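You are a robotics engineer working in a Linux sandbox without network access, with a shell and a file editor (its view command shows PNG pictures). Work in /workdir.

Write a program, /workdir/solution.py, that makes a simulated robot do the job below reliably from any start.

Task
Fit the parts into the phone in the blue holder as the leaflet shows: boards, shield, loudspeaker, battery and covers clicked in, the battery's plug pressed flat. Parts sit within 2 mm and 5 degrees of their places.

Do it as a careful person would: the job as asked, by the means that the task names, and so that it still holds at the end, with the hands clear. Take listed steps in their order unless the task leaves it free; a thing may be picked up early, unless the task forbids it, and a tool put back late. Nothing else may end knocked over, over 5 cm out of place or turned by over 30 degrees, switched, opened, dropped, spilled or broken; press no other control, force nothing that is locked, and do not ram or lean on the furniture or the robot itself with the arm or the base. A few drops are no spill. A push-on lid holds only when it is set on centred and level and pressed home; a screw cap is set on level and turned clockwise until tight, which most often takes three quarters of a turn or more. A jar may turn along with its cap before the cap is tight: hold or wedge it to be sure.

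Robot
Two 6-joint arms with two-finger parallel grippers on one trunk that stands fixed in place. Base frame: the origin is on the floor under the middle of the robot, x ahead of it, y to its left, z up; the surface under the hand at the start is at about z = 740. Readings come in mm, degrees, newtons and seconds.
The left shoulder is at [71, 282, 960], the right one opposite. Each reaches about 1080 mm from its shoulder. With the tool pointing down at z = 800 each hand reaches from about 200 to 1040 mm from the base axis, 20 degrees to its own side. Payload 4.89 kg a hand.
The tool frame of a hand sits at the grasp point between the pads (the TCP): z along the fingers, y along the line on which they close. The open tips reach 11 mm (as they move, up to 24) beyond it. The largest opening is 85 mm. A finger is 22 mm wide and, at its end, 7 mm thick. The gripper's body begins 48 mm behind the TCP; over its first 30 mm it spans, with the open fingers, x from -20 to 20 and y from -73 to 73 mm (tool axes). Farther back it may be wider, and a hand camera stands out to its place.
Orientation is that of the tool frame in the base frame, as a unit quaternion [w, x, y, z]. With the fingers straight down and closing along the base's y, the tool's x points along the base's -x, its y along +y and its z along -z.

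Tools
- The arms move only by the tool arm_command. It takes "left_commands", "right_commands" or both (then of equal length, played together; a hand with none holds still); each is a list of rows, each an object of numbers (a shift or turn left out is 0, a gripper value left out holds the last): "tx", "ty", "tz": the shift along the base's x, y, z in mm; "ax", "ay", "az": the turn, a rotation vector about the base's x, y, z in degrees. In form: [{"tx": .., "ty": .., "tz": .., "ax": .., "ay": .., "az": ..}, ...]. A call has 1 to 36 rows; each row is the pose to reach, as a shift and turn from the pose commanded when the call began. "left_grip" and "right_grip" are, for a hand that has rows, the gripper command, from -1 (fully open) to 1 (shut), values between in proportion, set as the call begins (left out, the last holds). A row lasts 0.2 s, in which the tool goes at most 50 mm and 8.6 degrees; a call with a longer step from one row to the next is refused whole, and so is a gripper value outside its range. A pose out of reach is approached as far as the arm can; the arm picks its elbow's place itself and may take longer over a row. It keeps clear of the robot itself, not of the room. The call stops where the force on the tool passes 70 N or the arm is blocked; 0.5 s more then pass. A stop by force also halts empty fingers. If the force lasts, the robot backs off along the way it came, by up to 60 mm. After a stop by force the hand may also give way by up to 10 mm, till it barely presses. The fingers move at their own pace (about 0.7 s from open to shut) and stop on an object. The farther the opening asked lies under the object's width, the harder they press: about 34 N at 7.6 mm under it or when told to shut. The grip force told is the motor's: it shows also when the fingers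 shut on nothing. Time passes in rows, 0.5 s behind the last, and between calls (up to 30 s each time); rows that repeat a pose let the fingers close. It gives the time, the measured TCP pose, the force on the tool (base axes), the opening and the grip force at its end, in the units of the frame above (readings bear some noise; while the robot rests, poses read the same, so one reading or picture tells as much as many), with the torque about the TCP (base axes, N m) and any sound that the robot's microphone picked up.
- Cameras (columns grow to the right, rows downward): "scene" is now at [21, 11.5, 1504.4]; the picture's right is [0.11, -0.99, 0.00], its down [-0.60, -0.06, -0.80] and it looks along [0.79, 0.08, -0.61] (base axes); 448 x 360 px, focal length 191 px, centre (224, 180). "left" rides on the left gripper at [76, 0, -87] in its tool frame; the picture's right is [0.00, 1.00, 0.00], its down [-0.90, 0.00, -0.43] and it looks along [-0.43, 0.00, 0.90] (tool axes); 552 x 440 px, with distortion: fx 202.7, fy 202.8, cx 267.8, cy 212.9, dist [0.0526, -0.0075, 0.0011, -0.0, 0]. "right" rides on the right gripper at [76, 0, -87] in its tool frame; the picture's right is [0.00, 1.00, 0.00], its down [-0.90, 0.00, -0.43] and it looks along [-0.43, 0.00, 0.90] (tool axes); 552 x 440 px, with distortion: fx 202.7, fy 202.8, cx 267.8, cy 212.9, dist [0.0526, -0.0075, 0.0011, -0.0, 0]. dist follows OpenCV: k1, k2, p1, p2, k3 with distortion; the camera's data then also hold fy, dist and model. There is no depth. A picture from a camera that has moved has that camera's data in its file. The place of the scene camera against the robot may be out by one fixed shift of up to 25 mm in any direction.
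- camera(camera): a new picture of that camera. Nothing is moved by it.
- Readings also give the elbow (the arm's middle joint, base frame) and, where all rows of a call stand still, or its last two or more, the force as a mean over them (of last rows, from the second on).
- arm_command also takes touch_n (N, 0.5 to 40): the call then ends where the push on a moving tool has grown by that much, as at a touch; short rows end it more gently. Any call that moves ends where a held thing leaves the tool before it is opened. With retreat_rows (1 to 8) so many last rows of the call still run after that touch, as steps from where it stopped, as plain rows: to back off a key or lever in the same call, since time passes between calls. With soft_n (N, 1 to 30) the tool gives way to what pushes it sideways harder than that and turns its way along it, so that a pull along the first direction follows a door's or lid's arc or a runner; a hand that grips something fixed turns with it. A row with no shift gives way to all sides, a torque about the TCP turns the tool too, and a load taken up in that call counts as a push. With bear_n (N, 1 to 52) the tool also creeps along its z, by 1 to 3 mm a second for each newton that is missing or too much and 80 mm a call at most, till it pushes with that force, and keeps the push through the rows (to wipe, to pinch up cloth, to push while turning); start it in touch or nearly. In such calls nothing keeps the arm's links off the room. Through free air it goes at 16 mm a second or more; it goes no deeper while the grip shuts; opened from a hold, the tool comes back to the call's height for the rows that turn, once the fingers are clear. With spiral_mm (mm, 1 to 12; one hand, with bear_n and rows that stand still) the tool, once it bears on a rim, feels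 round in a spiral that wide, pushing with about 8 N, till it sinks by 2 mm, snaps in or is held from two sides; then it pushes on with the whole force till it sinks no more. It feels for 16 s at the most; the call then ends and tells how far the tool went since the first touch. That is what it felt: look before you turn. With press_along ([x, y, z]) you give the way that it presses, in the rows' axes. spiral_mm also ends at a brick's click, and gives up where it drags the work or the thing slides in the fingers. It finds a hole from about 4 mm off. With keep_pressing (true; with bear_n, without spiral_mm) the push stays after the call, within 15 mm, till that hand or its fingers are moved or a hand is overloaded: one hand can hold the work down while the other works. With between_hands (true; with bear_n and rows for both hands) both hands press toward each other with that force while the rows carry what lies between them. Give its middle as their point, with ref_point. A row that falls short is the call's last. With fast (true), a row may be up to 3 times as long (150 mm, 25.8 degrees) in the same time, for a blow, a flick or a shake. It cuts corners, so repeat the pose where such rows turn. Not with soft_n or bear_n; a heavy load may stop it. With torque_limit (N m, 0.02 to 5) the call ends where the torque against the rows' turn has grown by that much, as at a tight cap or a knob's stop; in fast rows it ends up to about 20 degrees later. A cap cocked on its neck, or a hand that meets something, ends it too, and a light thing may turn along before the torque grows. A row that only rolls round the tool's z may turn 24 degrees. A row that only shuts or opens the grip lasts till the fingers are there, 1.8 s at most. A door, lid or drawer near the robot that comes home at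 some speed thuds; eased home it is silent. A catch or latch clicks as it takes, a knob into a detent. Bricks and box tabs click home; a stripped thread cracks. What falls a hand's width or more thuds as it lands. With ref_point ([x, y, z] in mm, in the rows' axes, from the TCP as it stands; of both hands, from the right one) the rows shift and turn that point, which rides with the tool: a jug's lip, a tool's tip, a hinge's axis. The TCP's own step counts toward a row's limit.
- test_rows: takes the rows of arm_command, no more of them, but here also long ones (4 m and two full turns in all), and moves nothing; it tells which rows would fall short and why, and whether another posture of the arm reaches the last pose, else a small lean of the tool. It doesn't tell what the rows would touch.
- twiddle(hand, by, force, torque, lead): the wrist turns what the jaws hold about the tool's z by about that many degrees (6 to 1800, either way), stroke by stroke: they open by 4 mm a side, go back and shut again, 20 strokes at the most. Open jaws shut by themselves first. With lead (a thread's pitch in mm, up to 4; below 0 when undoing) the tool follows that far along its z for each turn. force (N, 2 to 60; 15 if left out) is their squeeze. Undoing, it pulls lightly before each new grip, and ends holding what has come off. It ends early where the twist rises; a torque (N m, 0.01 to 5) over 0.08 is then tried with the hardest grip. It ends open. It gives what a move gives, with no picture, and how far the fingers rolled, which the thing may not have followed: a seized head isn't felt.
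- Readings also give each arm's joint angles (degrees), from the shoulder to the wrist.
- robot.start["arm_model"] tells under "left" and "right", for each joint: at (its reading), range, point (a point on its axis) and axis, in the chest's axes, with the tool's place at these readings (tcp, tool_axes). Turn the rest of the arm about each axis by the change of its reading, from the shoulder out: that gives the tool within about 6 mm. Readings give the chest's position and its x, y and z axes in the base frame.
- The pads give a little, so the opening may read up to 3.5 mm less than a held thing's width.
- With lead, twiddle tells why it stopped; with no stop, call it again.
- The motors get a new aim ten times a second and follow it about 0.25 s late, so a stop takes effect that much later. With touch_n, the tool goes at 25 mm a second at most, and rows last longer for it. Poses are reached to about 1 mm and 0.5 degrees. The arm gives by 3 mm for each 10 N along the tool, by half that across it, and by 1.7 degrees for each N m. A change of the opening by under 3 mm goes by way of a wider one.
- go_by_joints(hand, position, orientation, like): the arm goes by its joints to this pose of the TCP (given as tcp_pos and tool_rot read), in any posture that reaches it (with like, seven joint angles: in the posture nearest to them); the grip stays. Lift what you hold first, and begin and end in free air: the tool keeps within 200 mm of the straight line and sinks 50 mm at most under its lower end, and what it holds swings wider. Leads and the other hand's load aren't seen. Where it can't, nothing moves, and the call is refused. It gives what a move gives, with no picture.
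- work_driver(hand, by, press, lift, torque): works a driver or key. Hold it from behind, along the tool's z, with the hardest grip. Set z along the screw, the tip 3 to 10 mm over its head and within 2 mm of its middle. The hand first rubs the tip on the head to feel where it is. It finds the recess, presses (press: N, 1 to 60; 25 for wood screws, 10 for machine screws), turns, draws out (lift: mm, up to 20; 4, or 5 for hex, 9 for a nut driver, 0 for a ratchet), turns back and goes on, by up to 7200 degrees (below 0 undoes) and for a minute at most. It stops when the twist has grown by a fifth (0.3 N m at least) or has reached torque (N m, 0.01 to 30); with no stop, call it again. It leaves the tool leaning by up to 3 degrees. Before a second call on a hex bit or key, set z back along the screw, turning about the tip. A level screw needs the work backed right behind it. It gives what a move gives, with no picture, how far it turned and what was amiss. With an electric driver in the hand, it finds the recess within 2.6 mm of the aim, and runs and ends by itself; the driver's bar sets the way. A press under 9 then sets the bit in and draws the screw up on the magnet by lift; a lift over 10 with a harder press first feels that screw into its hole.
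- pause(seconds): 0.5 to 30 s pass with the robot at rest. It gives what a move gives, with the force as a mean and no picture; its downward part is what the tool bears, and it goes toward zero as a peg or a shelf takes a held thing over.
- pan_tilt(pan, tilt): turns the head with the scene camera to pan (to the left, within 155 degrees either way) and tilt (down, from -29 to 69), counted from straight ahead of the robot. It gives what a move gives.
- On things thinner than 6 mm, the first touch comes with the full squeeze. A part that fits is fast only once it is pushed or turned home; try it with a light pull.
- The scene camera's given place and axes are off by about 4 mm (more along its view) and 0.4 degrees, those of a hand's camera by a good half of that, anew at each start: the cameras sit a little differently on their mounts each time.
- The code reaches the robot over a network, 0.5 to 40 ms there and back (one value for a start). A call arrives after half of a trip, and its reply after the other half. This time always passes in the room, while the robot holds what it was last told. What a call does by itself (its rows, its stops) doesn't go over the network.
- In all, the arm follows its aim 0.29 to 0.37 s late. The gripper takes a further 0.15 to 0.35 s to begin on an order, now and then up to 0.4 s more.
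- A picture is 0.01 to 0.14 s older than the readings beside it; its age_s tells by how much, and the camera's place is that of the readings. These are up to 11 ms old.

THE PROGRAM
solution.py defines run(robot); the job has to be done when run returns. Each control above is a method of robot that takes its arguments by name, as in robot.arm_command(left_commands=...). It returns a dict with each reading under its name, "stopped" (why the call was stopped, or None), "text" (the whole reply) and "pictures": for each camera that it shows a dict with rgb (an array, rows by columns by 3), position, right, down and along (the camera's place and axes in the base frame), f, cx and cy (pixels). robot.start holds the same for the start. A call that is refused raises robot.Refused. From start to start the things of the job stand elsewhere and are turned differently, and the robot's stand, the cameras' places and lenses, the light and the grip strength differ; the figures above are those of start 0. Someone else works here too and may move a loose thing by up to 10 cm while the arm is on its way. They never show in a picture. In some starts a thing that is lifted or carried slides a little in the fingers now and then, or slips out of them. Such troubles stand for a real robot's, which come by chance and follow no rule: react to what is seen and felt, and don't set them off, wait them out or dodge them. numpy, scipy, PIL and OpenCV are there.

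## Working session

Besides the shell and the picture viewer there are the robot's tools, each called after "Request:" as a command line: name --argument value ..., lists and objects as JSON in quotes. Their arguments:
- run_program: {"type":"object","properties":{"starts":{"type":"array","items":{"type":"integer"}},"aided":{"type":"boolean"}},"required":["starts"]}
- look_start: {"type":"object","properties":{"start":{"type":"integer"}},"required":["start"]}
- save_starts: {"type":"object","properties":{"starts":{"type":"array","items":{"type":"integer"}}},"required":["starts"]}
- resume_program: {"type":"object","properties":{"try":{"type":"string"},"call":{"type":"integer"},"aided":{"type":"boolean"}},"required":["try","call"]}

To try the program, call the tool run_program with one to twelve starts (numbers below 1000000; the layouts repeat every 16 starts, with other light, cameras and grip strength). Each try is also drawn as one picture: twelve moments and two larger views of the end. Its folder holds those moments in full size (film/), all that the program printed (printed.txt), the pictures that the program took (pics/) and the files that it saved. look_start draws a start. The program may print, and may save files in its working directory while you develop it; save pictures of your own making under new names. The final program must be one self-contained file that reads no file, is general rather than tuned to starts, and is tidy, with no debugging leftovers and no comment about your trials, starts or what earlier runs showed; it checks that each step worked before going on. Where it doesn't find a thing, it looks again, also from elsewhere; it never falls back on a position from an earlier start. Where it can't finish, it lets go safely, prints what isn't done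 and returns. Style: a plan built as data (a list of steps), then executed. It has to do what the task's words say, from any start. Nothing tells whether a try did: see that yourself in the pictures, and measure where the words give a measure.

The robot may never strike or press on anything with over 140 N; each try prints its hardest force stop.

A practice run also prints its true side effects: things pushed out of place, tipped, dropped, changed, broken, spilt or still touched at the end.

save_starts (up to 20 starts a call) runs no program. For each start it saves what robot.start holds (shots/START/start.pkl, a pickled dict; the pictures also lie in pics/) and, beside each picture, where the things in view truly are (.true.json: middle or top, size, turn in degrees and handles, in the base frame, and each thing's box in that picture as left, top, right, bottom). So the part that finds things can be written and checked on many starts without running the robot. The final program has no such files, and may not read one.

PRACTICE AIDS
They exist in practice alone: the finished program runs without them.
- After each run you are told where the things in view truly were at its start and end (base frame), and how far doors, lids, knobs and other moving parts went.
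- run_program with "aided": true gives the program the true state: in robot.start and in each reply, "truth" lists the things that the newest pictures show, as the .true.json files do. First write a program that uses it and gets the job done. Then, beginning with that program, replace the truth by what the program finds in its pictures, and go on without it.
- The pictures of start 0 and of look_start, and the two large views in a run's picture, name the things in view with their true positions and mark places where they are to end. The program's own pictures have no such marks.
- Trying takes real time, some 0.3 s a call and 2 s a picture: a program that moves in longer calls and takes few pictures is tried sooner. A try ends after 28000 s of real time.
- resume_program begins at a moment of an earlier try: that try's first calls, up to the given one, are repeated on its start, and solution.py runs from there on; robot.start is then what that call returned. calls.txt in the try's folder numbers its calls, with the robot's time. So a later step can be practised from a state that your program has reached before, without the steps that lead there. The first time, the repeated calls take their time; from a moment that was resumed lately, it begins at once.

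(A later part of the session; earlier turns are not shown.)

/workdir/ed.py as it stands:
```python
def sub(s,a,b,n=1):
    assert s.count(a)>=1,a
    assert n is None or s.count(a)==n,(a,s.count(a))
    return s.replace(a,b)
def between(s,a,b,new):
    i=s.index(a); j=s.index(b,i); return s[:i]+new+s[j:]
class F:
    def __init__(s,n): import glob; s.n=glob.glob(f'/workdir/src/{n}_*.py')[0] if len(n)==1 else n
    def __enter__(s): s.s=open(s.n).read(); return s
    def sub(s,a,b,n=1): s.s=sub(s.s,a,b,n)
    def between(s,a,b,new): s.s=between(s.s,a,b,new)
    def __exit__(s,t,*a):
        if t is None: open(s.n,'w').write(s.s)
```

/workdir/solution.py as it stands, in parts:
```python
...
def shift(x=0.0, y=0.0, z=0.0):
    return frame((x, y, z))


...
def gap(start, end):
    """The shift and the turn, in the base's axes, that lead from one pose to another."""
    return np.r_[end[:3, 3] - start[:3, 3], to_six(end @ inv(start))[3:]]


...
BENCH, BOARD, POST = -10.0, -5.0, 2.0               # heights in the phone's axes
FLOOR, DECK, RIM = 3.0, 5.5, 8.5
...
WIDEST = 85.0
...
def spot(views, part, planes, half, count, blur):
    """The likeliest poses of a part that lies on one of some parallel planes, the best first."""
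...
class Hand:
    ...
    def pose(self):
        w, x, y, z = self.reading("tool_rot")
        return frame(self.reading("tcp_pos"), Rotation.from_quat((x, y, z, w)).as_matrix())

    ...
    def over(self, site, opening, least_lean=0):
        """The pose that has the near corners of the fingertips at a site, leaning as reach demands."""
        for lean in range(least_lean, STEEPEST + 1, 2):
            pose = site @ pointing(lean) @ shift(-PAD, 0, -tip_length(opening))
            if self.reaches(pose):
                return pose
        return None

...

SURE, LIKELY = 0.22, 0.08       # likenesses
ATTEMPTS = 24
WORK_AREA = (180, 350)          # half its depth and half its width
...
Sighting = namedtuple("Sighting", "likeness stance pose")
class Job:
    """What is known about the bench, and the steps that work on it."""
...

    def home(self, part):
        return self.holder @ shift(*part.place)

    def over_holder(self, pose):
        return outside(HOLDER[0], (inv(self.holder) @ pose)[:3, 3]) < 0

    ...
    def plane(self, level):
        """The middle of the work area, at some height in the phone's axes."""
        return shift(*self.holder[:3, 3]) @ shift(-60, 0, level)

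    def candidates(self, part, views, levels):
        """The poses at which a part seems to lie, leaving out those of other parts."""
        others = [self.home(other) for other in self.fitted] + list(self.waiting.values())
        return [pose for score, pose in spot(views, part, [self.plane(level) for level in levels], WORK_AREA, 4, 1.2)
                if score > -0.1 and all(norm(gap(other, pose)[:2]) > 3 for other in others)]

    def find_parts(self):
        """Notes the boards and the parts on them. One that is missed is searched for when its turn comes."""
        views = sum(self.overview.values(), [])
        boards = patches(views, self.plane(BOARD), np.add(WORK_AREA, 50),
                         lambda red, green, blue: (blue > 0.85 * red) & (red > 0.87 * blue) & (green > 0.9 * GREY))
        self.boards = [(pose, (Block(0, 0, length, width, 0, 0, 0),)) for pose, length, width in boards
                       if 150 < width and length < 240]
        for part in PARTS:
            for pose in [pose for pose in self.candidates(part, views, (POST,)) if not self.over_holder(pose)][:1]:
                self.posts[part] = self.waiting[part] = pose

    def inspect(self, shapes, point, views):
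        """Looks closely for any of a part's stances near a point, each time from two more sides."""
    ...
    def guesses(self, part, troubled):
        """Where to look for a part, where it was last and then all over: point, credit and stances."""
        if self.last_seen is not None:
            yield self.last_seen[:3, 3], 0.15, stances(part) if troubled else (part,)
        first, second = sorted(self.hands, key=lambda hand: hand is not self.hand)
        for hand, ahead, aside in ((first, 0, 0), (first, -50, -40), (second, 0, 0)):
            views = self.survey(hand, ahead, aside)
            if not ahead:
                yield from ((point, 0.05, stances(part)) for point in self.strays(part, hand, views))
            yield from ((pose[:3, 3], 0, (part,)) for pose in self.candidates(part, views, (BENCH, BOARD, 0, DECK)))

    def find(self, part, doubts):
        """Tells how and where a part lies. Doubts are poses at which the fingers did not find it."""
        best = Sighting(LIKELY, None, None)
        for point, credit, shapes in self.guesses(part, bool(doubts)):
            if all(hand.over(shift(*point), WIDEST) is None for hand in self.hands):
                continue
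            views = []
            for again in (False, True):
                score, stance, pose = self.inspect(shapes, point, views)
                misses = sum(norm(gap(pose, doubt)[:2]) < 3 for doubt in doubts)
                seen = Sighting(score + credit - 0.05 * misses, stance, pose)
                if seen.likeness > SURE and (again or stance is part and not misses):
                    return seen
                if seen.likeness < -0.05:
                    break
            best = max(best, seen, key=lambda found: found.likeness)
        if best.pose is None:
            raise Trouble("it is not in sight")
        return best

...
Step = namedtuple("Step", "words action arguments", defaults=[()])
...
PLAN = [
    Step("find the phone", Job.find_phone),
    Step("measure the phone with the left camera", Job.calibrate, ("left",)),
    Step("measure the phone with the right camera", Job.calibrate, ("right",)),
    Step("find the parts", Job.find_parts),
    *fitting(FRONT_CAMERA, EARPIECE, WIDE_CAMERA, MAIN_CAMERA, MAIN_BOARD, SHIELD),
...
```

```bash
cd /workdir && cp -r src old/src10 && cat > /tmp/e.py <<'EOF'
from ed import *
with F('g') as f:
    f.sub('''    def home(self, part):
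''','''    def within_reach(self, point):
        return any(hand.over(shift(*point), WIDEST) is not None for hand in self.hands)

    def home(self, part):
''')
    f.sub('''        """The poses at which a part seems to lie, leaving out those of other parts."""
        others = [self.home(other) for other in self.fitted] + list(self.waiting.values())
        return [pose for score, pose in spot(views, part, [self.plane(level) for level in levels], WORK_AREA, 4, 1.2)
                if score > -0.1 and all(norm(gap(other, pose)[:2]) > 3 for other in others)]
''','''        """Where a part seems to lie, the likeliest place first, leaving out those of other parts."""
        others = [self.home(other) for other in self.fitted] + list(self.waiting.values())
        found = spot(views, part, [self.plane(level) for level in levels], WORK_AREA, 4, 1.2)
        return [Sighting(score, part, pose) for score, pose in found
                if score > -0.1 and all(norm(gap(other, pose)[:2]) > 3 for other in others)]
''')
    f.sub('''            for pose in [pose for pose in self.candidates(part, views, (POST,)) if not self.over_holder(pose)][:1]:
                self.posts[part] = self.waiting[part] = pose
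''','''            found = [seen for seen in self.candidates(part, views, (POST,)) if not self.over_holder(seen.pose)]
            rivals = [seen for seen in found if seen.likeness > found[0].likeness - MARGIN]
            if len(rivals) > 1:
                points = filter(self.within_reach, (seen.pose[:3, 3] for seen in rivals))
                rivals = [self.inspect((part,), point, []) for point in points]
            if rivals:
                self.posts[part] = self.waiting[part] = max(rivals, key=lambda seen: seen.likeness).pose
''')
    f.sub('''        """Notes the boards and the parts on them. One that is missed is searched for when its turn comes."""
''','''        """Notes the boards and the parts on them, with a closer look where two places seem about as likely.

        A part that is missed is searched for when its turn comes.
        """
''')
    f.sub('''SURE, LIKELY = 0.22, 0.08       # likenesses
''','''SURE, LIKELY, MARGIN = 0.22, 0.08, 0.08     # likenesses
''')
    f.sub('''            yield from ((pose[:3, 3], 0, (part,)) for pose in self.candidates(part, views, (BENCH, BOARD, 0, DECK)))
''','''            for seen in self.candidates(part, views, (BENCH, BOARD, 0, DECK)):
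                yield seen.pose[:3, 3], 0, (part,)
''')
    f.sub('''            if all(hand.over(shift(*point), WIDEST) is None for hand in self.hands):
''','''            if not self.within_reach(point):
''')
EOF
PYTHONPATH=. python3 /tmp/e.py && cat src/[a-g]_*.py > solution.py && python3 -c "import solution; print('ok')" && awk 'length>120' solution.py | wc -l && diff old/clean_041.py solution.py; grep -n "candidates" src/z_debug.py x_*.py
```

```text
ok
0
959c959
< SURE, LIKELY = 0.22, 0.08       # likenesses
---
> SURE, LIKELY, MARGIN = 0.22, 0.08, 0.08     # likenesses
1007a1008,1010
>     def within_reach(self, point):
>         return any(hand.over(shift(*point), WIDEST) is not None for hand in self.hands)
> 
1075c1078
<         """The poses at which a part seems to lie, leaving out those of other parts."""
---
>         """Where a part seems to lie, the likeliest place first, leaving out those of other parts."""
1077c1080,1081
<         return [pose for score, pose in spot(views, part, [self.plane(level) for level in levels], WORK_AREA, 4, 1.2)
---
>         found = spot(views, part, [self.plane(level) for level in levels], WORK_AREA, 4, 1.2)
>         return [Sighting(score, part, pose) for score, pose in found
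1081c1085,1088
<         """Notes the boards and the parts on them. One that is missed is searched for when its turn comes."""
---
>         """Notes the boards and the parts on them, with a closer look where two places seem about as likely.
> 
>         A part that is missed is searched for when its turn comes.
>         """
1088,1089c1095,1101
<             for pose in [pose for pose in self.candidates(part, views, (POST,)) if not self.over_holder(pose)][:1]:
<                 self.posts[part] = self.waiting[part] = pose
---
>             found = [seen for seen in self.candidates(part, views, (POST,)) if not self.over_holder(seen.pose)]
>             rivals = [seen for seen in found if seen.likeness > found[0].likeness - MARGIN]
>             if len(rivals) > 1:
>                 points = filter(self.within_reach, (seen.pose[:3, 3] for seen in rivals))
>                 rivals = [self.inspect((part,), point, []) for point in points]
>             if rivals:
>                 self.posts[part] = self.waiting[part] = max(rivals, key=lambda seen: seen.likeness).pose
1153c1165,1166
<             yield from ((pose[:3, 3], 0, (part,)) for pose in self.candidates(part, views, (BENCH, BOARD, 0, DECK)))
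---
>             for seen in self.candidates(part, views, (BENCH, BOARD, 0, DECK)):
>                 yield seen.pose[:3, 3], 0, (part,)
1159c1172
<             if all(hand.over(shift(*point), WIDEST) is None for hand in self.hands):
---
>             if not self.within_reach(point):
```

```bash
cd /workdir && cp solution.py old/clean_043.py && cat > x_rival.py <<'EOF'


MARGIN = 0.2
del PLAN[4:]
_inspect = Job.inspect
def _loud(self, shapes, point, views):
    seen = _inspect(self, shapes, point, views)
    self.log = getattr(self, "log", {})
    self.log.setdefault(shapes[0].name, []).append(f"({seen.pose[0,3]:.0f},{seen.pose[1,3]:.0f}) {seen.likeness:.2f}")
    return seen
Job.inspect = _loud
def _tell(self):
    for k, v in getattr(self, "log", {}).items():
        print(k, *v)
    print("noted", len(self.posts), [(int(round(p[0,3])), int(round(p[1,3]))) for p in self.posts.values()])
PLAN.append(Step("tell", _tell))
EOF
cat old/clean_043.py x_rival.py > solution.py && python3 -c "import solution; print('ok')"
```

```text
ok
```

Request:
run_program --starts '[168,165,164,166,120,136,121,162]' --aided true

```text
start 168: the program ran to its end; ended at 193 s after 112 calls; force stops 0; side effects: none; picture: runs/042_start168/film.png
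truly, at the start (base frame, mm): main camera middle [654.0, 57.0, 755.0], turned -75.0 degrees; wide camera middle [704.0, 128.0, 755.0], turned -89.0 degrees; front camera middle [662.0, 0.0, 754.0], turned -77.0 degrees; earpiece middle [645.0, 119.0, 754.0], turned -86.0 degrees; vibration motor middle [792.0, 27.0, 754.0], turned -81.0 degrees; main board middle [713.0, 70.0, 754.0], turned -78.0 degrees; copper shield can middle [722.0, 9.0, 752.0], turned -85.0 degrees; charging board middle [786.0, -392.0, 754.0], turned -92.0 degrees; loudspeaker box middle [793.0, -338.0, 754.0], turned -103.0 degrees; yellow-edged phone battery middle [689.0, -362.0, 754.0], turned -95.0 degrees; main board cover middle [780.0, 107.0, 752.0], turned -84.0 degrees; white antenna cover middle [779.0, -450.0, 752.0], turned -93.0 degrees; steel heater tube middle [745.0, 255.0, 789.0], turned -90.0 degrees; knurled ring nut middle [670.0, 265.0, 747.0], turned -90.0 degrees; small parts board middle [725.0, 68.0, 746.0], turned -81.0 degrees; battery parts board middle [741.0, -387.0, 746.0], turned -97.0 degrees
truly, at the end (base frame, mm): main camera middle [654.0, 57.0, 755.0], turned -75.0 degrees; wide camera middle [704.0, 128.0, 755.0], turned -89.0 degrees; front camera middle [662.0, 0.0, 754.0], turned -77.0 degrees; earpiece middle [645.0, 119.0, 754.0], turned -86.0 degrees; vibration motor middle [792.0, 27.0, 754.0], turned -81.0 degrees; main board middle [713.0, 70.0, 754.0], turned -78.0 degrees; copper shield can middle [722.0, 9.0, 752.0], turned -85.0 degrees; charging board middle [786.0, -392.0, 754.0], turned -92.0 degrees; loudspeaker box middle [793.0, -338.0, 754.0], turned -103.0 degrees; yellow-edged phone battery middle [689.0, -362.0, 754.0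], turned -95.0 degrees; main board cover middle [780.0, 107.0, 752.0], turned -84.0 degrees; white antenna cover middle [779.0, -450.0, 752.0], turned -93.0 degrees; battery parts board middle [741.0, -387.0, 746.0], turned -97.0 degrees; knurled ring nut middle [670.0, 265.0, 747.0], turned -90.0 degrees; steel heater tube middle [745.0, 255.0, 789.0], turned -90.0 degrees; new heater middle [805.0, 255.0, 782.0], turned -90.0 degrees
truly, parts that move: battery ribbon plug turns from 0 (shut) to 70 (open) degrees: 45 at the start, 45 to 45 on the way, 45 at the end
front camera (662,-0) 0.23 (692,76) 0.06 (762,120) 0.01 (655,58) -0.11
main camera (653,57) 0.41 (759,89) -0.03
vibration motor (791,27) 0.49 (761,120) 0.15
white antenna cover (674,-301) 0.16 (779,-450) 0.35 (647,-13) 0.07 (689,-303) 0.14
noted 12 [(662, 0), (645, 118), (704, 128), (653, 57), (713, 70), (791, 27), (787, -392), (792, -337), (689, -362), (722, 8), (779, -450), (781, 106)]
All parts are fitted and the plug is flat.

start 165: the program ran to its end; ended at 201 s after 112 calls; force stops 0; side effects: none; picture: runs/042_start165/film.png
truly, at the start (base frame, mm): main camera middle [798.0, 200.0, 755.0], turned -84.0 degrees; wide camera middle [858.0, 262.0, 755.0], turned -98.0 degrees; earpiece middle [798.0, 262.0, 754.0], turned -95.0 degrees; main board middle [858.0, 204.0, 754.0], turned -87.0 degrees; copper shield can middle [858.0, 142.0, 752.0], turned -94.0 degrees; charging board middle [975.0, -271.0, 754.0], turned -64.0 degrees; loudspeaker box middle [955.0, -220.0, 754.0], turned -75.0 degrees; yellow-edged phone battery middle [875.0, -291.0, 754.0], turned -67.0 degrees; main board cover middle [930.0, 230.0, 752.0], turned -93.0 degrees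; white antenna cover middle [996.0, -325.0, 752.0], turned -65.0 degrees; knurled ring nut middle [820.0, 365.0, 747.0], turned -90.0 degrees; steel heater tube middle [895.0, 355.0, 789.0], turned -90.0 degrees; small parts board middle [870.0, 200.0, 746.0], turned -90.0 degrees; new heater middle [955.0, 355.0, 782.0], turned -90.0 degrees
truly, at the end (base frame, mm): main camera middle [798.0, 200.0, 755.0], turned -84.0 degrees; wide camera middle [858.0, 262.0, 755.0], turned -98.0 degrees; front camera middle [798.0, 142.0, 754.0], turned -86.0 degrees; earpiece middle [798.0, 262.0, 754.0], turned -95.0 degrees; main board middle [858.0, 204.0, 754.0], turned -87.0 degrees; copper shield can middle [858.0, 142.0, 752.0], turned -94.0 degrees; charging board middle [975.0, -271.0, 754.0], turned -64.0 degrees; loudspeaker box middle [955.0, -220.0, 754.0], turned -75.0 degrees; yellow-edged phone battery middle [875.0, -291.0, 754.0], turned -67.0 degrees; main board cover middle [930.0, 230.0, 752.0], turned -93.0 degrees; white antenna cover middle [996.0, -325.0, 752.0], turned -65.0 degrees; knurled ring nut middle [820.0, 365.0, 747.0], turned -90.0 degrees; steel heater tube middle [895.0, 355.0, 789.0], turned -90.0 degrees
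truly, parts that move: battery ribbon plug turns from 0 (shut) to 70 (open) degrees: 45 at the start, 45 to 45 on the way, 45 at the end
front camera (799,201) -0.05 (797,142) 0.23 (838,213) 0.10 (913,245) 0.03
main camera (797,200) 0.31 (907,217) -0.03
copper shield can (856,142) 0.34 (749,14) 0.02 (748,69) -0.02 (754,50) 0.01
white antenna cover (995,-326) 0.52 (995,-326) 0.48 (831,-243) 0.12
noted 12 [(797, 142), (798, 262), (858, 262), (797, 200), (857, 204), (929, 149), (974, -273), (955, -220), (875, -290), (856, 142), (995, -326), (929, 230)]
All parts are fitted and the plug is flat.

start 164: the program ran to its end; ended at 173 s after 96 calls; force stops 0; side effects: none; picture: runs/042_start164/film.png
truly, at the start (base frame, mm): main camera middle [729.0, 196.0, 755.0], turned -92.0 degrees; wide camera middle [796.0, 249.0, 755.0], turned -106.0 degrees; front camera middle [721.0, 138.0, 754.0], turned -94.0 degrees; earpiece middle [737.0, 257.0, 754.0], turned -103.0 degrees; vibration motor middle [853.0, 128.0, 754.0], turned -98.0 degrees; main board middle [789.0, 191.0, 754.0], turned -95.0 degrees; copper shield can middle [780.0, 130.0, 752.0], turned -102.0 degrees; charging board middle [906.0, -270.0, 754.0], turned -78.0 degrees; loudspeaker box middle [899.0, -215.0, 754.0], turned -89.0 degrees; yellow-edged phone battery middle [804.0, -265.0, 754.0], turned -81.0 degrees; main board cover middle [863.0, 207.0, 752.0], turned -101.0 degrees; white antenna cover middle [913.0, -327.0, 752.0], turned -79.0 degrees; steel heater tube middle [795.0, 355.0, 789.0], turned -90.0 degrees; knurled ring nut middle [720.0, 365.0, 747.0], turned -90.0 degrees; new heater middle [855.0, 355.0, 782.0], turned -90.0 degrees; heater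 stand middle [855.0, 355.0, 753.0], turned -90.0 degrees
truly, at the end (base frame, mm): main camera middle [729.0, 196.0, 755.0], turned -92.0 degrees; wide camera middle [796.0, 249.0, 755.0], turned -106.0 degrees; earpiece middle [737.0, 257.0, 754.0], turned -103.0 degrees; vibration motor middle [853.0, 128.0, 754.0], turned -98.0 degrees; main board middle [789.0, 191.0, 754.0], turned -95.0 degrees; copper shield can middle [780.0, 130.0, 752.0], turned -102.0 degrees; charging board middle [906.0, -270.0, 754.0], turned -78.0 degrees; yellow-edged phone battery middle [804.0, -265.0, 754.0], turned -81.0 degrees; main board cover middle [863.0, 207.0, 752.0], turned -101.0 degrees; white antenna cover middle [913.0, -327.0, 752.0], turned -79.0 degrees; knurled ring nut middle [720.0, 365.0, 747.0], turned -90.0 degrees; steel heater tube middle [795.0, 355.0, 789.0], turned -90.0 degrees; new heater middle [855.0, 355.0, 782.0], turned -90.0 degrees; heater stand middle [855.0, 355.0, 753.0], turned -90.0 degrees; battery parts board middle [861.0, -276.0, 746.0], turned -83.0 degrees; burnt heater middle [915.0, 355.0, 782.0], turned -90.0 degrees
truly, parts that move: battery ribbon plug turns from 0 (shut) to 70 (open) degrees: 45 at the start, 45 to 45 on the way, 45 at the end
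front camera (721,138) 0.29 (730,196) -0.07 (771,203) 0.07 (849,225) -0.01
vibration motor (852,128) 0.52 (849,225) 0.14
white antenna cover (912,-328) 0.59 (912,-328) 0.63 (785,-206) 0.16
noted 12 [(721, 138), (737, 257), (797, 249), (729, 196), (789, 192), (852, 128), (905, -270), (899, -215), (803, -264), (780, 129), (912, -328), (863, 208)]
All parts are fitted and the plug is flat.

start 166: the program ran to its end; ended at 155 s after 84 calls; force stops 0; side effects: none; picture: runs/042_start166/film.png
truly, at the start (base frame, mm): main camera middle [788.0, 123.0, 755.0], turned -90.0 degrees; wide camera middle [854.0, 178.0, 755.0], turned -104.0 degrees; front camera middle [781.0, 66.0, 754.0], turned -92.0 degrees; earpiece middle [794.0, 185.0, 754.0], turned -101.0 degrees; main board middle [848.0, 121.0, 754.0], turned -93.0 degrees; copper shield can middle [841.0, 59.0, 752.0], turned -100.0 degrees; charging board middle [978.0, -315.0, 754.0], turned -73.0 degrees; loudspeaker box middle [967.0, -261.0, 754.0], turned -84.0 degrees; yellow-edged phone battery middle [877.0, -318.0, 754.0], turned -76.0 degrees; main board cover middle [922.0, 139.0, 752.0], turned -99.0 degrees; white antenna cover middle [990.0, -372.0, 752.0], turned -74.0 degrees; battery parts board middle [934.0, -324.0, 746.0], turned -78.0 degrees; empty phone frame middle [915.0, -100.0, 754.0], turned -90.0 degrees; knurled ring nut middle [770.0, 315.0, 747.0], turned -90.0 degrees; steel heater tube middle [845.0, 305.0, 789.0], turned -90.0 degrees
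truly, at the end (base frame, mm): main camera middle [788.0, 123.0, 755.0], turned -90.0 degrees; front camera middle [781.0, 66.0, 754.0], turned -92.0 degrees; earpiece middle [794.0, 185.0, 754.0], turned -101.0 degrees; main board middle [848.0, 121.0, 754.0], turned -93.0 degrees; copper shield can middle [841.0, 59.0, 752.0], turned -100.0 degrees; charging board middle [978.0, -315.0, 754.0], turned -73.0 degrees; loudspeaker box middle [967.0, -261.0, 754.0], turned -84.0 degrees; yellow-edged phone battery middle [877.0, -318.0, 754.0], turned -76.0 degrees; main board cover middle [922.0, 139.0, 752.0], turned -99.0 degrees; white antenna cover middle [990.0, -372.0, 752.0], turned -74.0 degrees; steel heater tube middle [845.0, 305.0, 789.0], turned -90.0 degrees; new heater middle [905.0, 305.0, 782.0], turned -90.0 degrees; battery ribbon plug middle [873.0, -269.0, 761.0], turned to 45.0 degrees (shut 0.0, open 70.0)
truly, parts that move: battery ribbon plug turns from 0 (shut) to 70 (open) degrees: 45 at the start, 45 to 45 on the way, 45 at the end
copper shield can (840,59) 0.40 (704,-17) 0.08 (704,22) 0.02
white antenna cover (990,-372) 0.48 (990,-372) 0.50 (851,-261) 0.13
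noted 12 [(781, 65), (794, 185), (854, 178), (788, 124), (847, 122), (913, 60), (977, -316), (966, -261), (877, -318), (840, 59), (990, -372), (921, 138)]
All parts are fitted and the plug is flat.

start 120: the program ran to its end; ended at 197 s after 112 calls; force stops 0; side effects: none; picture: runs/042_start120/film.png
truly, at the start (base frame, mm): main camera middle [654.0, 57.0, 755.0], turned -75.0 degrees; wide camera middle [704.0, 128.0, 755.0], turned -89.0 degrees; front camera middle [662.0, 0.0, 754.0], turned -77.0 degrees; earpiece middle [645.0, 119.0, 754.0], turned -86.0 degrees; main board middle [713.0, 70.0, 754.0], turned -78.0 degrees; copper shield can middle [722.0, 9.0, 752.0], turned -85.0 degrees; charging board middle [786.0, -392.0, 754.0], turned -92.0 degrees; loudspeaker box middle [793.0, -338.0, 754.0], turned -103.0 degrees; yellow-edged phone battery middle [689.0, -362.0, 754.0], turned -95.0 degrees; main board cover middle [780.0, 107.0, 752.0], turned -84.0 degrees; white antenna cover middle [779.0, -450.0, 752.0], turned -93.0 degrees; steel heater tube middle [745.0, 255.0, 789.0], turned -90.0 degrees; knurled ring nut middle [670.0, 265.0, 747.0], turned -90.0 degrees; new heater middle [805.0, 255.0, 782.0], turned -90.0 degrees; small parts board middle [725.0, 68.0, 746.0], turned -81.0 degrees; battery parts board middle [741.0, -387.0, 746.0], turned -97.0 degrees
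truly, at the end (base frame, mm): main camera middle [654.0, 57.0, 755.0], turned -75.0 degrees; wide camera middle [704.0, 128.0, 755.0], turned -89.0 degrees; front camera middle [662.0, 0.0, 754.0], turned -77.0 degrees; earpiece middle [645.0, 119.0, 754.0], turned -86.0 degrees; vibration motor middle [792.0, 27.0, 754.0], turned -81.0 degrees; main board middle [713.0, 70.0, 754.0], turned -78.0 degrees; copper shield can middle [722.0, 9.0, 752.0], turned -85.0 degrees; charging board middle [786.0, -392.0, 754.0], turned -92.0 degrees; loudspeaker box middle [793.0, -338.0, 754.0], turned -103.0 degrees; yellow-edged phone battery middle [689.0, -362.0, 754.0], turned -95.0 degrees; main board cover middle [780.0, 107.0, 752.0], turned -84.0 degrees; white antenna cover middle [779.0, -450.0, 752.0], turned -93.0 degrees; battery parts board middle [741.0, -387.0, 746.0], turned -97.0 degrees; knurled ring nut middle [670.0, 265.0, 747.0], turned -90.0 degrees; steel heater tube middle [745.0, 255.0, 789.0], turned -90.0 degrees; new heater middle [805.0, 255.0, 782.0], turned -90.0 degrees
truly, parts that move: battery ribbon plug turns from 0 (shut) to 70 (open) degrees: 45 at the start, 45 to 45 on the way, 45 at the end
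front camera (662,-0) 0.26 (692,76) -0.01 (652,56) -0.06 (761,120) -0.08
copper shield can (721,9) 0.40 (599,-77) 0.03 (602,-68) 0.02 (604,-107) 0.06
white antenna cover (779,-450) 0.46 (676,-300) 0.14 (647,-13) 0.08 (691,-302) 0.12
noted 12 [(662, 0), (645, 118), (704, 127), (654, 57), (713, 70), (792, 27), (787, -392), (792, -337), (689, -362), (721, 9), (779, -450), (779, 106)]
All parts are fitted and the plug is flat.

start 136: the program ran to its end; ended at 166 s after 100 calls; force stops 0; side effects: none; picture: runs/042_start136/film.png
truly, at the start (base frame, mm): main camera middle [654.0, 57.0, 755.0], turned -75.0 degrees; wide camera middle [704.0, 128.0, 755.0], turned -89.0 degrees; front camera middle [662.0, 0.0, 754.0], turned -77.0 degrees; earpiece middle [645.0, 119.0, 754.0], turned -86.0 degrees; vibration motor middle [792.0, 28.0, 754.0], turned -81.0 degrees; main board middle [713.0, 70.0, 754.0], turned -78.0 degrees; copper shield can middle [722.0, 9.0, 752.0], turned -85.0 degrees; charging board middle [786.0, -392.0, 754.0], turned -92.0 degrees; loudspeaker box middle [793.0, -338.0, 754.0], turned -103.0 degrees; yellow-edged phone battery middle [689.0, -362.0, 754.0], turned -95.0 degrees; main board cover middle [780.0, 107.0, 752.0], turned -84.0 degrees; white antenna cover middle [779.0, -450.0, 752.0], turned -93.0 degrees; steel heater tube middle [745.0, 255.0, 789.0], turned -90.0 degrees; knurled ring nut middle [670.0, 265.0, 747.0], turned -90.0 degrees; new heater middle [805.0, 255.0, 782.0], turned -90.0 degrees; small parts board middle [725.0, 68.0, 746.0], turned -81.0 degrees
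truly, at the end (base frame, mm): main camera middle [654.0, 57.0, 755.0], turned -75.0 degrees; wide camera middle [704.0, 128.0, 755.0], turned -89.0 degrees; front camera middle [662.0, 0.0, 754.0], turned -77.0 degrees; vibration motor middle [792.0, 28.0, 754.0], turned -81.0 degrees; main board middle [713.0, 70.0, 754.0], turned -78.0 degrees; copper shield can middle [722.0, 9.0, 752.0], turned -85.0 degrees; charging board middle [786.0, -392.0, 754.0], turned -92.0 degrees; loudspeaker box middle [793.0, -338.0, 754.0], turned -103.0 degrees; yellow-edged phone battery middle [689.0, -362.0, 754.0], turned -95.0 degrees; main board cover middle [780.0, 107.0, 752.0], turned -84.0 degrees; white antenna cover middle [779.0, -450.0, 752.0], turned -93.0 degrees; battery parts board middle [742.0, -387.0, 746.0], turned -97.0 degrees; knurled ring nut middle [670.0, 265.0, 747.0], turned -90.0 degrees; steel heater tube middle [745.0, 255.0, 789.0], turned -90.0 degrees; new heater middle [805.0, 255.0, 782.0], turned -90.0 degrees; red scrap tray middle [815.0, 575.0, 754.0], turned -87.0 degrees
truly, parts that move: battery ribbon plug turns from 0 (shut) to 70 (open) degrees: 45 at the start, 45 to 45 on the way, 45 at the end
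front camera (662,-0) 0.25 (692,77) -0.02 (761,120) -0.05 (656,58) -0.08
main camera (653,57) 0.41 (759,91) -0.06 (798,94) -0.01
white antenna cover (779,-450) 0.53 (779,-450) 0.53 (673,-300) 0.23
noted 12 [(662, 0), (645, 119), (704, 128), (653, 57), (713, 70), (792, 27), (785, -392), (792, -337), (689, -362), (722, 8), (779, -450), (781, 106)]
All parts are fitted and the plug is flat.

start 121: the program ran to its end; ended at 169 s after 100 calls; force stops 0; side effects: none; picture: runs/042_start121/film.png
truly, at the start (base frame, mm): main camera middle [786.0, 235.0, 755.0], turned -74.0 degrees; wide camera middle [835.0, 306.0, 755.0], turned -88.0 degrees; earpiece middle [776.0, 296.0, 754.0], turned -85.0 degrees; main board middle [845.0, 249.0, 754.0], turned -77.0 degrees; copper shield can middle [856.0, 188.0, 752.0], turned -84.0 degrees; charging board middle [924.0, -224.0, 754.0], turned -72.0 degrees; loudspeaker box middle [911.0, -171.0, 754.0], turned -83.0 degrees; yellow-edged phone battery middle [823.0, -230.0, 754.0], turned -75.0 degrees; main board cover middle [911.0, 287.0, 752.0], turned -83.0 degrees; white antenna cover middle [938.0, -281.0, 752.0], turned -73.0 degrees; knurled ring nut middle [770.0, 415.0, 747.0], turned -90.0 degrees; steel heater tube middle [845.0, 405.0, 789.0], turned -90.0 degrees; small parts board middle [857.0, 247.0, 746.0], turned -80.0 degrees; new heater middle [905.0, 405.0, 782.0], turned -90.0 degrees; heater stand middle [905.0, 405.0, 753.0], turned -90.0 degrees; burnt heater middle [965.0, 405.0, 782.0], turned -90.0 degrees
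truly, at the end (base frame, mm): main camera middle [786.0, 235.0, 755.0], turned -74.0 degrees; wide camera middle [835.0, 306.0, 755.0], turned -88.0 degrees; vibration motor middle [925.0, 209.0, 754.0], turned -80.0 degrees; main board middle [845.0, 249.0, 754.0], turned -77.0 degrees; copper shield can middle [856.0, 188.0, 752.0], turned -84.0 degrees; yellow-edged phone battery middle [823.0, -230.0, 754.0], turned -75.0 degrees; main board cover middle [911.0, 287.0, 752.0], turned -83.0 degrees; white antenna cover middle [938.0, -281.0, 752.0], turned -73.0 degrees; steel heater tube middle [845.0, 405.0, 789.0], turned -90.0 degrees; battery ribbon plug middle [818.0, -182.0, 761.0], turned to 45.0 degrees (shut 0.0, open 70.0); heater stand middle [905.0, 405.0, 753.0], turned -90.0 degrees; small parts board middle [857.0, 247.0, 746.0], turned -80.0 degrees
truly, parts that move: battery ribbon plug turns from 0 (shut) to 70 (open) degrees: 45 at the start, 45 to 45 on the way, 45 at the end
front camera (796,178) 0.22 (788,236) -0.05
main camera (786,235) 0.35 (886,271) -0.00
copper shield can (854,188) 0.35 (704,119) 0.03 (704,108) 0.03 (698,55) 0.05
white antenna cover (937,-281) 0.59 (937,-281) 0.65
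noted 12 [(796, 178), (776, 296), (834, 307), (786, 235), (845, 250), (925, 209), (924, -224), (911, -171), (823, -230), (854, 188), (937, -281), (911, 288)]
All parts are fitted and the plug is flat.

start 162: the program ran to its end; ended at 133 s after 76 calls; force stops 0; side effects: none; picture: runs/042_start162/film.png
truly, at the start (base frame, mm): main camera middle [669.0, 146.0, 755.0], turned -58.0 degrees; wide camera middle [695.0, 229.0, 755.0], turned -72.0 degrees; front camera middle [695.0, 95.0, 754.0], turned -60.0 degrees; earpiece middle [641.0, 202.0, 754.0], turned -69.0 degrees; vibration motor middle [809.0, 161.0, 754.0], turned -64.0 degrees; main board middle [721.0, 177.0, 754.0], turned -61.0 degrees; copper shield can middle [748.0, 121.0, 752.0], turned -68.0 degrees; charging board middle [825.0, -257.0, 754.0], turned -73.0 degrees; loudspeaker box middle [814.0, -204.0, 754.0], turned -84.0 degrees; yellow-edged phone battery middle [724.0, -261.0, 754.0], turned -76.0 degrees; main board cover middle [774.0, 232.0, 752.0], turned -67.0 degrees; white antenna cover middle [838.0, -314.0, 752.0], turned -74.0 degrees; steel heater tube middle [695.0, 355.0, 789.0], turned -90.0 degrees; new heater middle [755.0, 355.0, 782.0], turned -90.0 degrees; knurled ring nut middle [620.0, 365.0, 747.0], turned -90.0 degrees; small parts board middle [733.0, 179.0, 746.0], turned -64.0 degrees
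truly, at the end (base frame, mm): main camera middle [669.0, 146.0, 755.0], turned -58.0 degrees; wide camera middle [695.0, 229.0, 755.0], turned -72.0 degrees; front camera middle [695.0, 95.0, 754.0], turned -60.0 degrees; earpiece middle [641.0, 202.0, 754.0], turned -69.0 degrees; vibration motor middle [809.0, 161.0, 754.0], turned -64.0 degrees; main board middle [721.0, 177.0, 754.0], turned -61.0 degrees; copper shield can middle [748.0, 121.0, 752.0], turned -68.0 degrees; yellow-edged phone battery middle [724.0, -261.0, 754.0], turned -76.0 degrees; main board cover middle [774.0, 232.0, 752.0], turned -67.0 degrees; white antenna cover middle [838.0, -314.0, 752.0], turned -74.0 degrees; knurled ring nut middle [620.0, 365.0, 747.0], turned -90.0 degrees; steel heater tube middle [695.0, 355.0, 789.0], turned -90.0 degrees; new heater middle [755.0, 355.0, 782.0], turned -90.0 degrees; heater stand middle [755.0, 355.0, 753.0], turned -90.0 degrees; burnt heater middle [815.0, 355.0, 782.0], turned -90.0 degrees; battery ribbon plug middle [720.0, -213.0, 761.0], turned to 45.0 degrees (shut 0.0, open 70.0)
truly, parts that move: battery ribbon plug turns from 0 (shut) to 70 (open) degrees: 45 at the start, 45 to 45 on the way, 45 at the end
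front camera (694,95) 0.26 (668,146) -0.09
white antenna cover (837,-314) 0.59 (837,-314) 0.61
noted 12 [(694, 95), (641, 202), (695, 229), (669, 147), (721, 178), (810, 160), (825, -258), (814, -204), (725, -260), (748, 122), (837, -314), (773, 232)]
All parts are fitted and the plug is flat.
```

```bash
cd /workdir && cat src/[a-g]_*.py > solution.py && cmp solution.py old/clean_043.py && python3 -c "import solution; print('ok', solution.MARGIN, len(solution.PLAN))"
```

```text
ok 0.08 26
```

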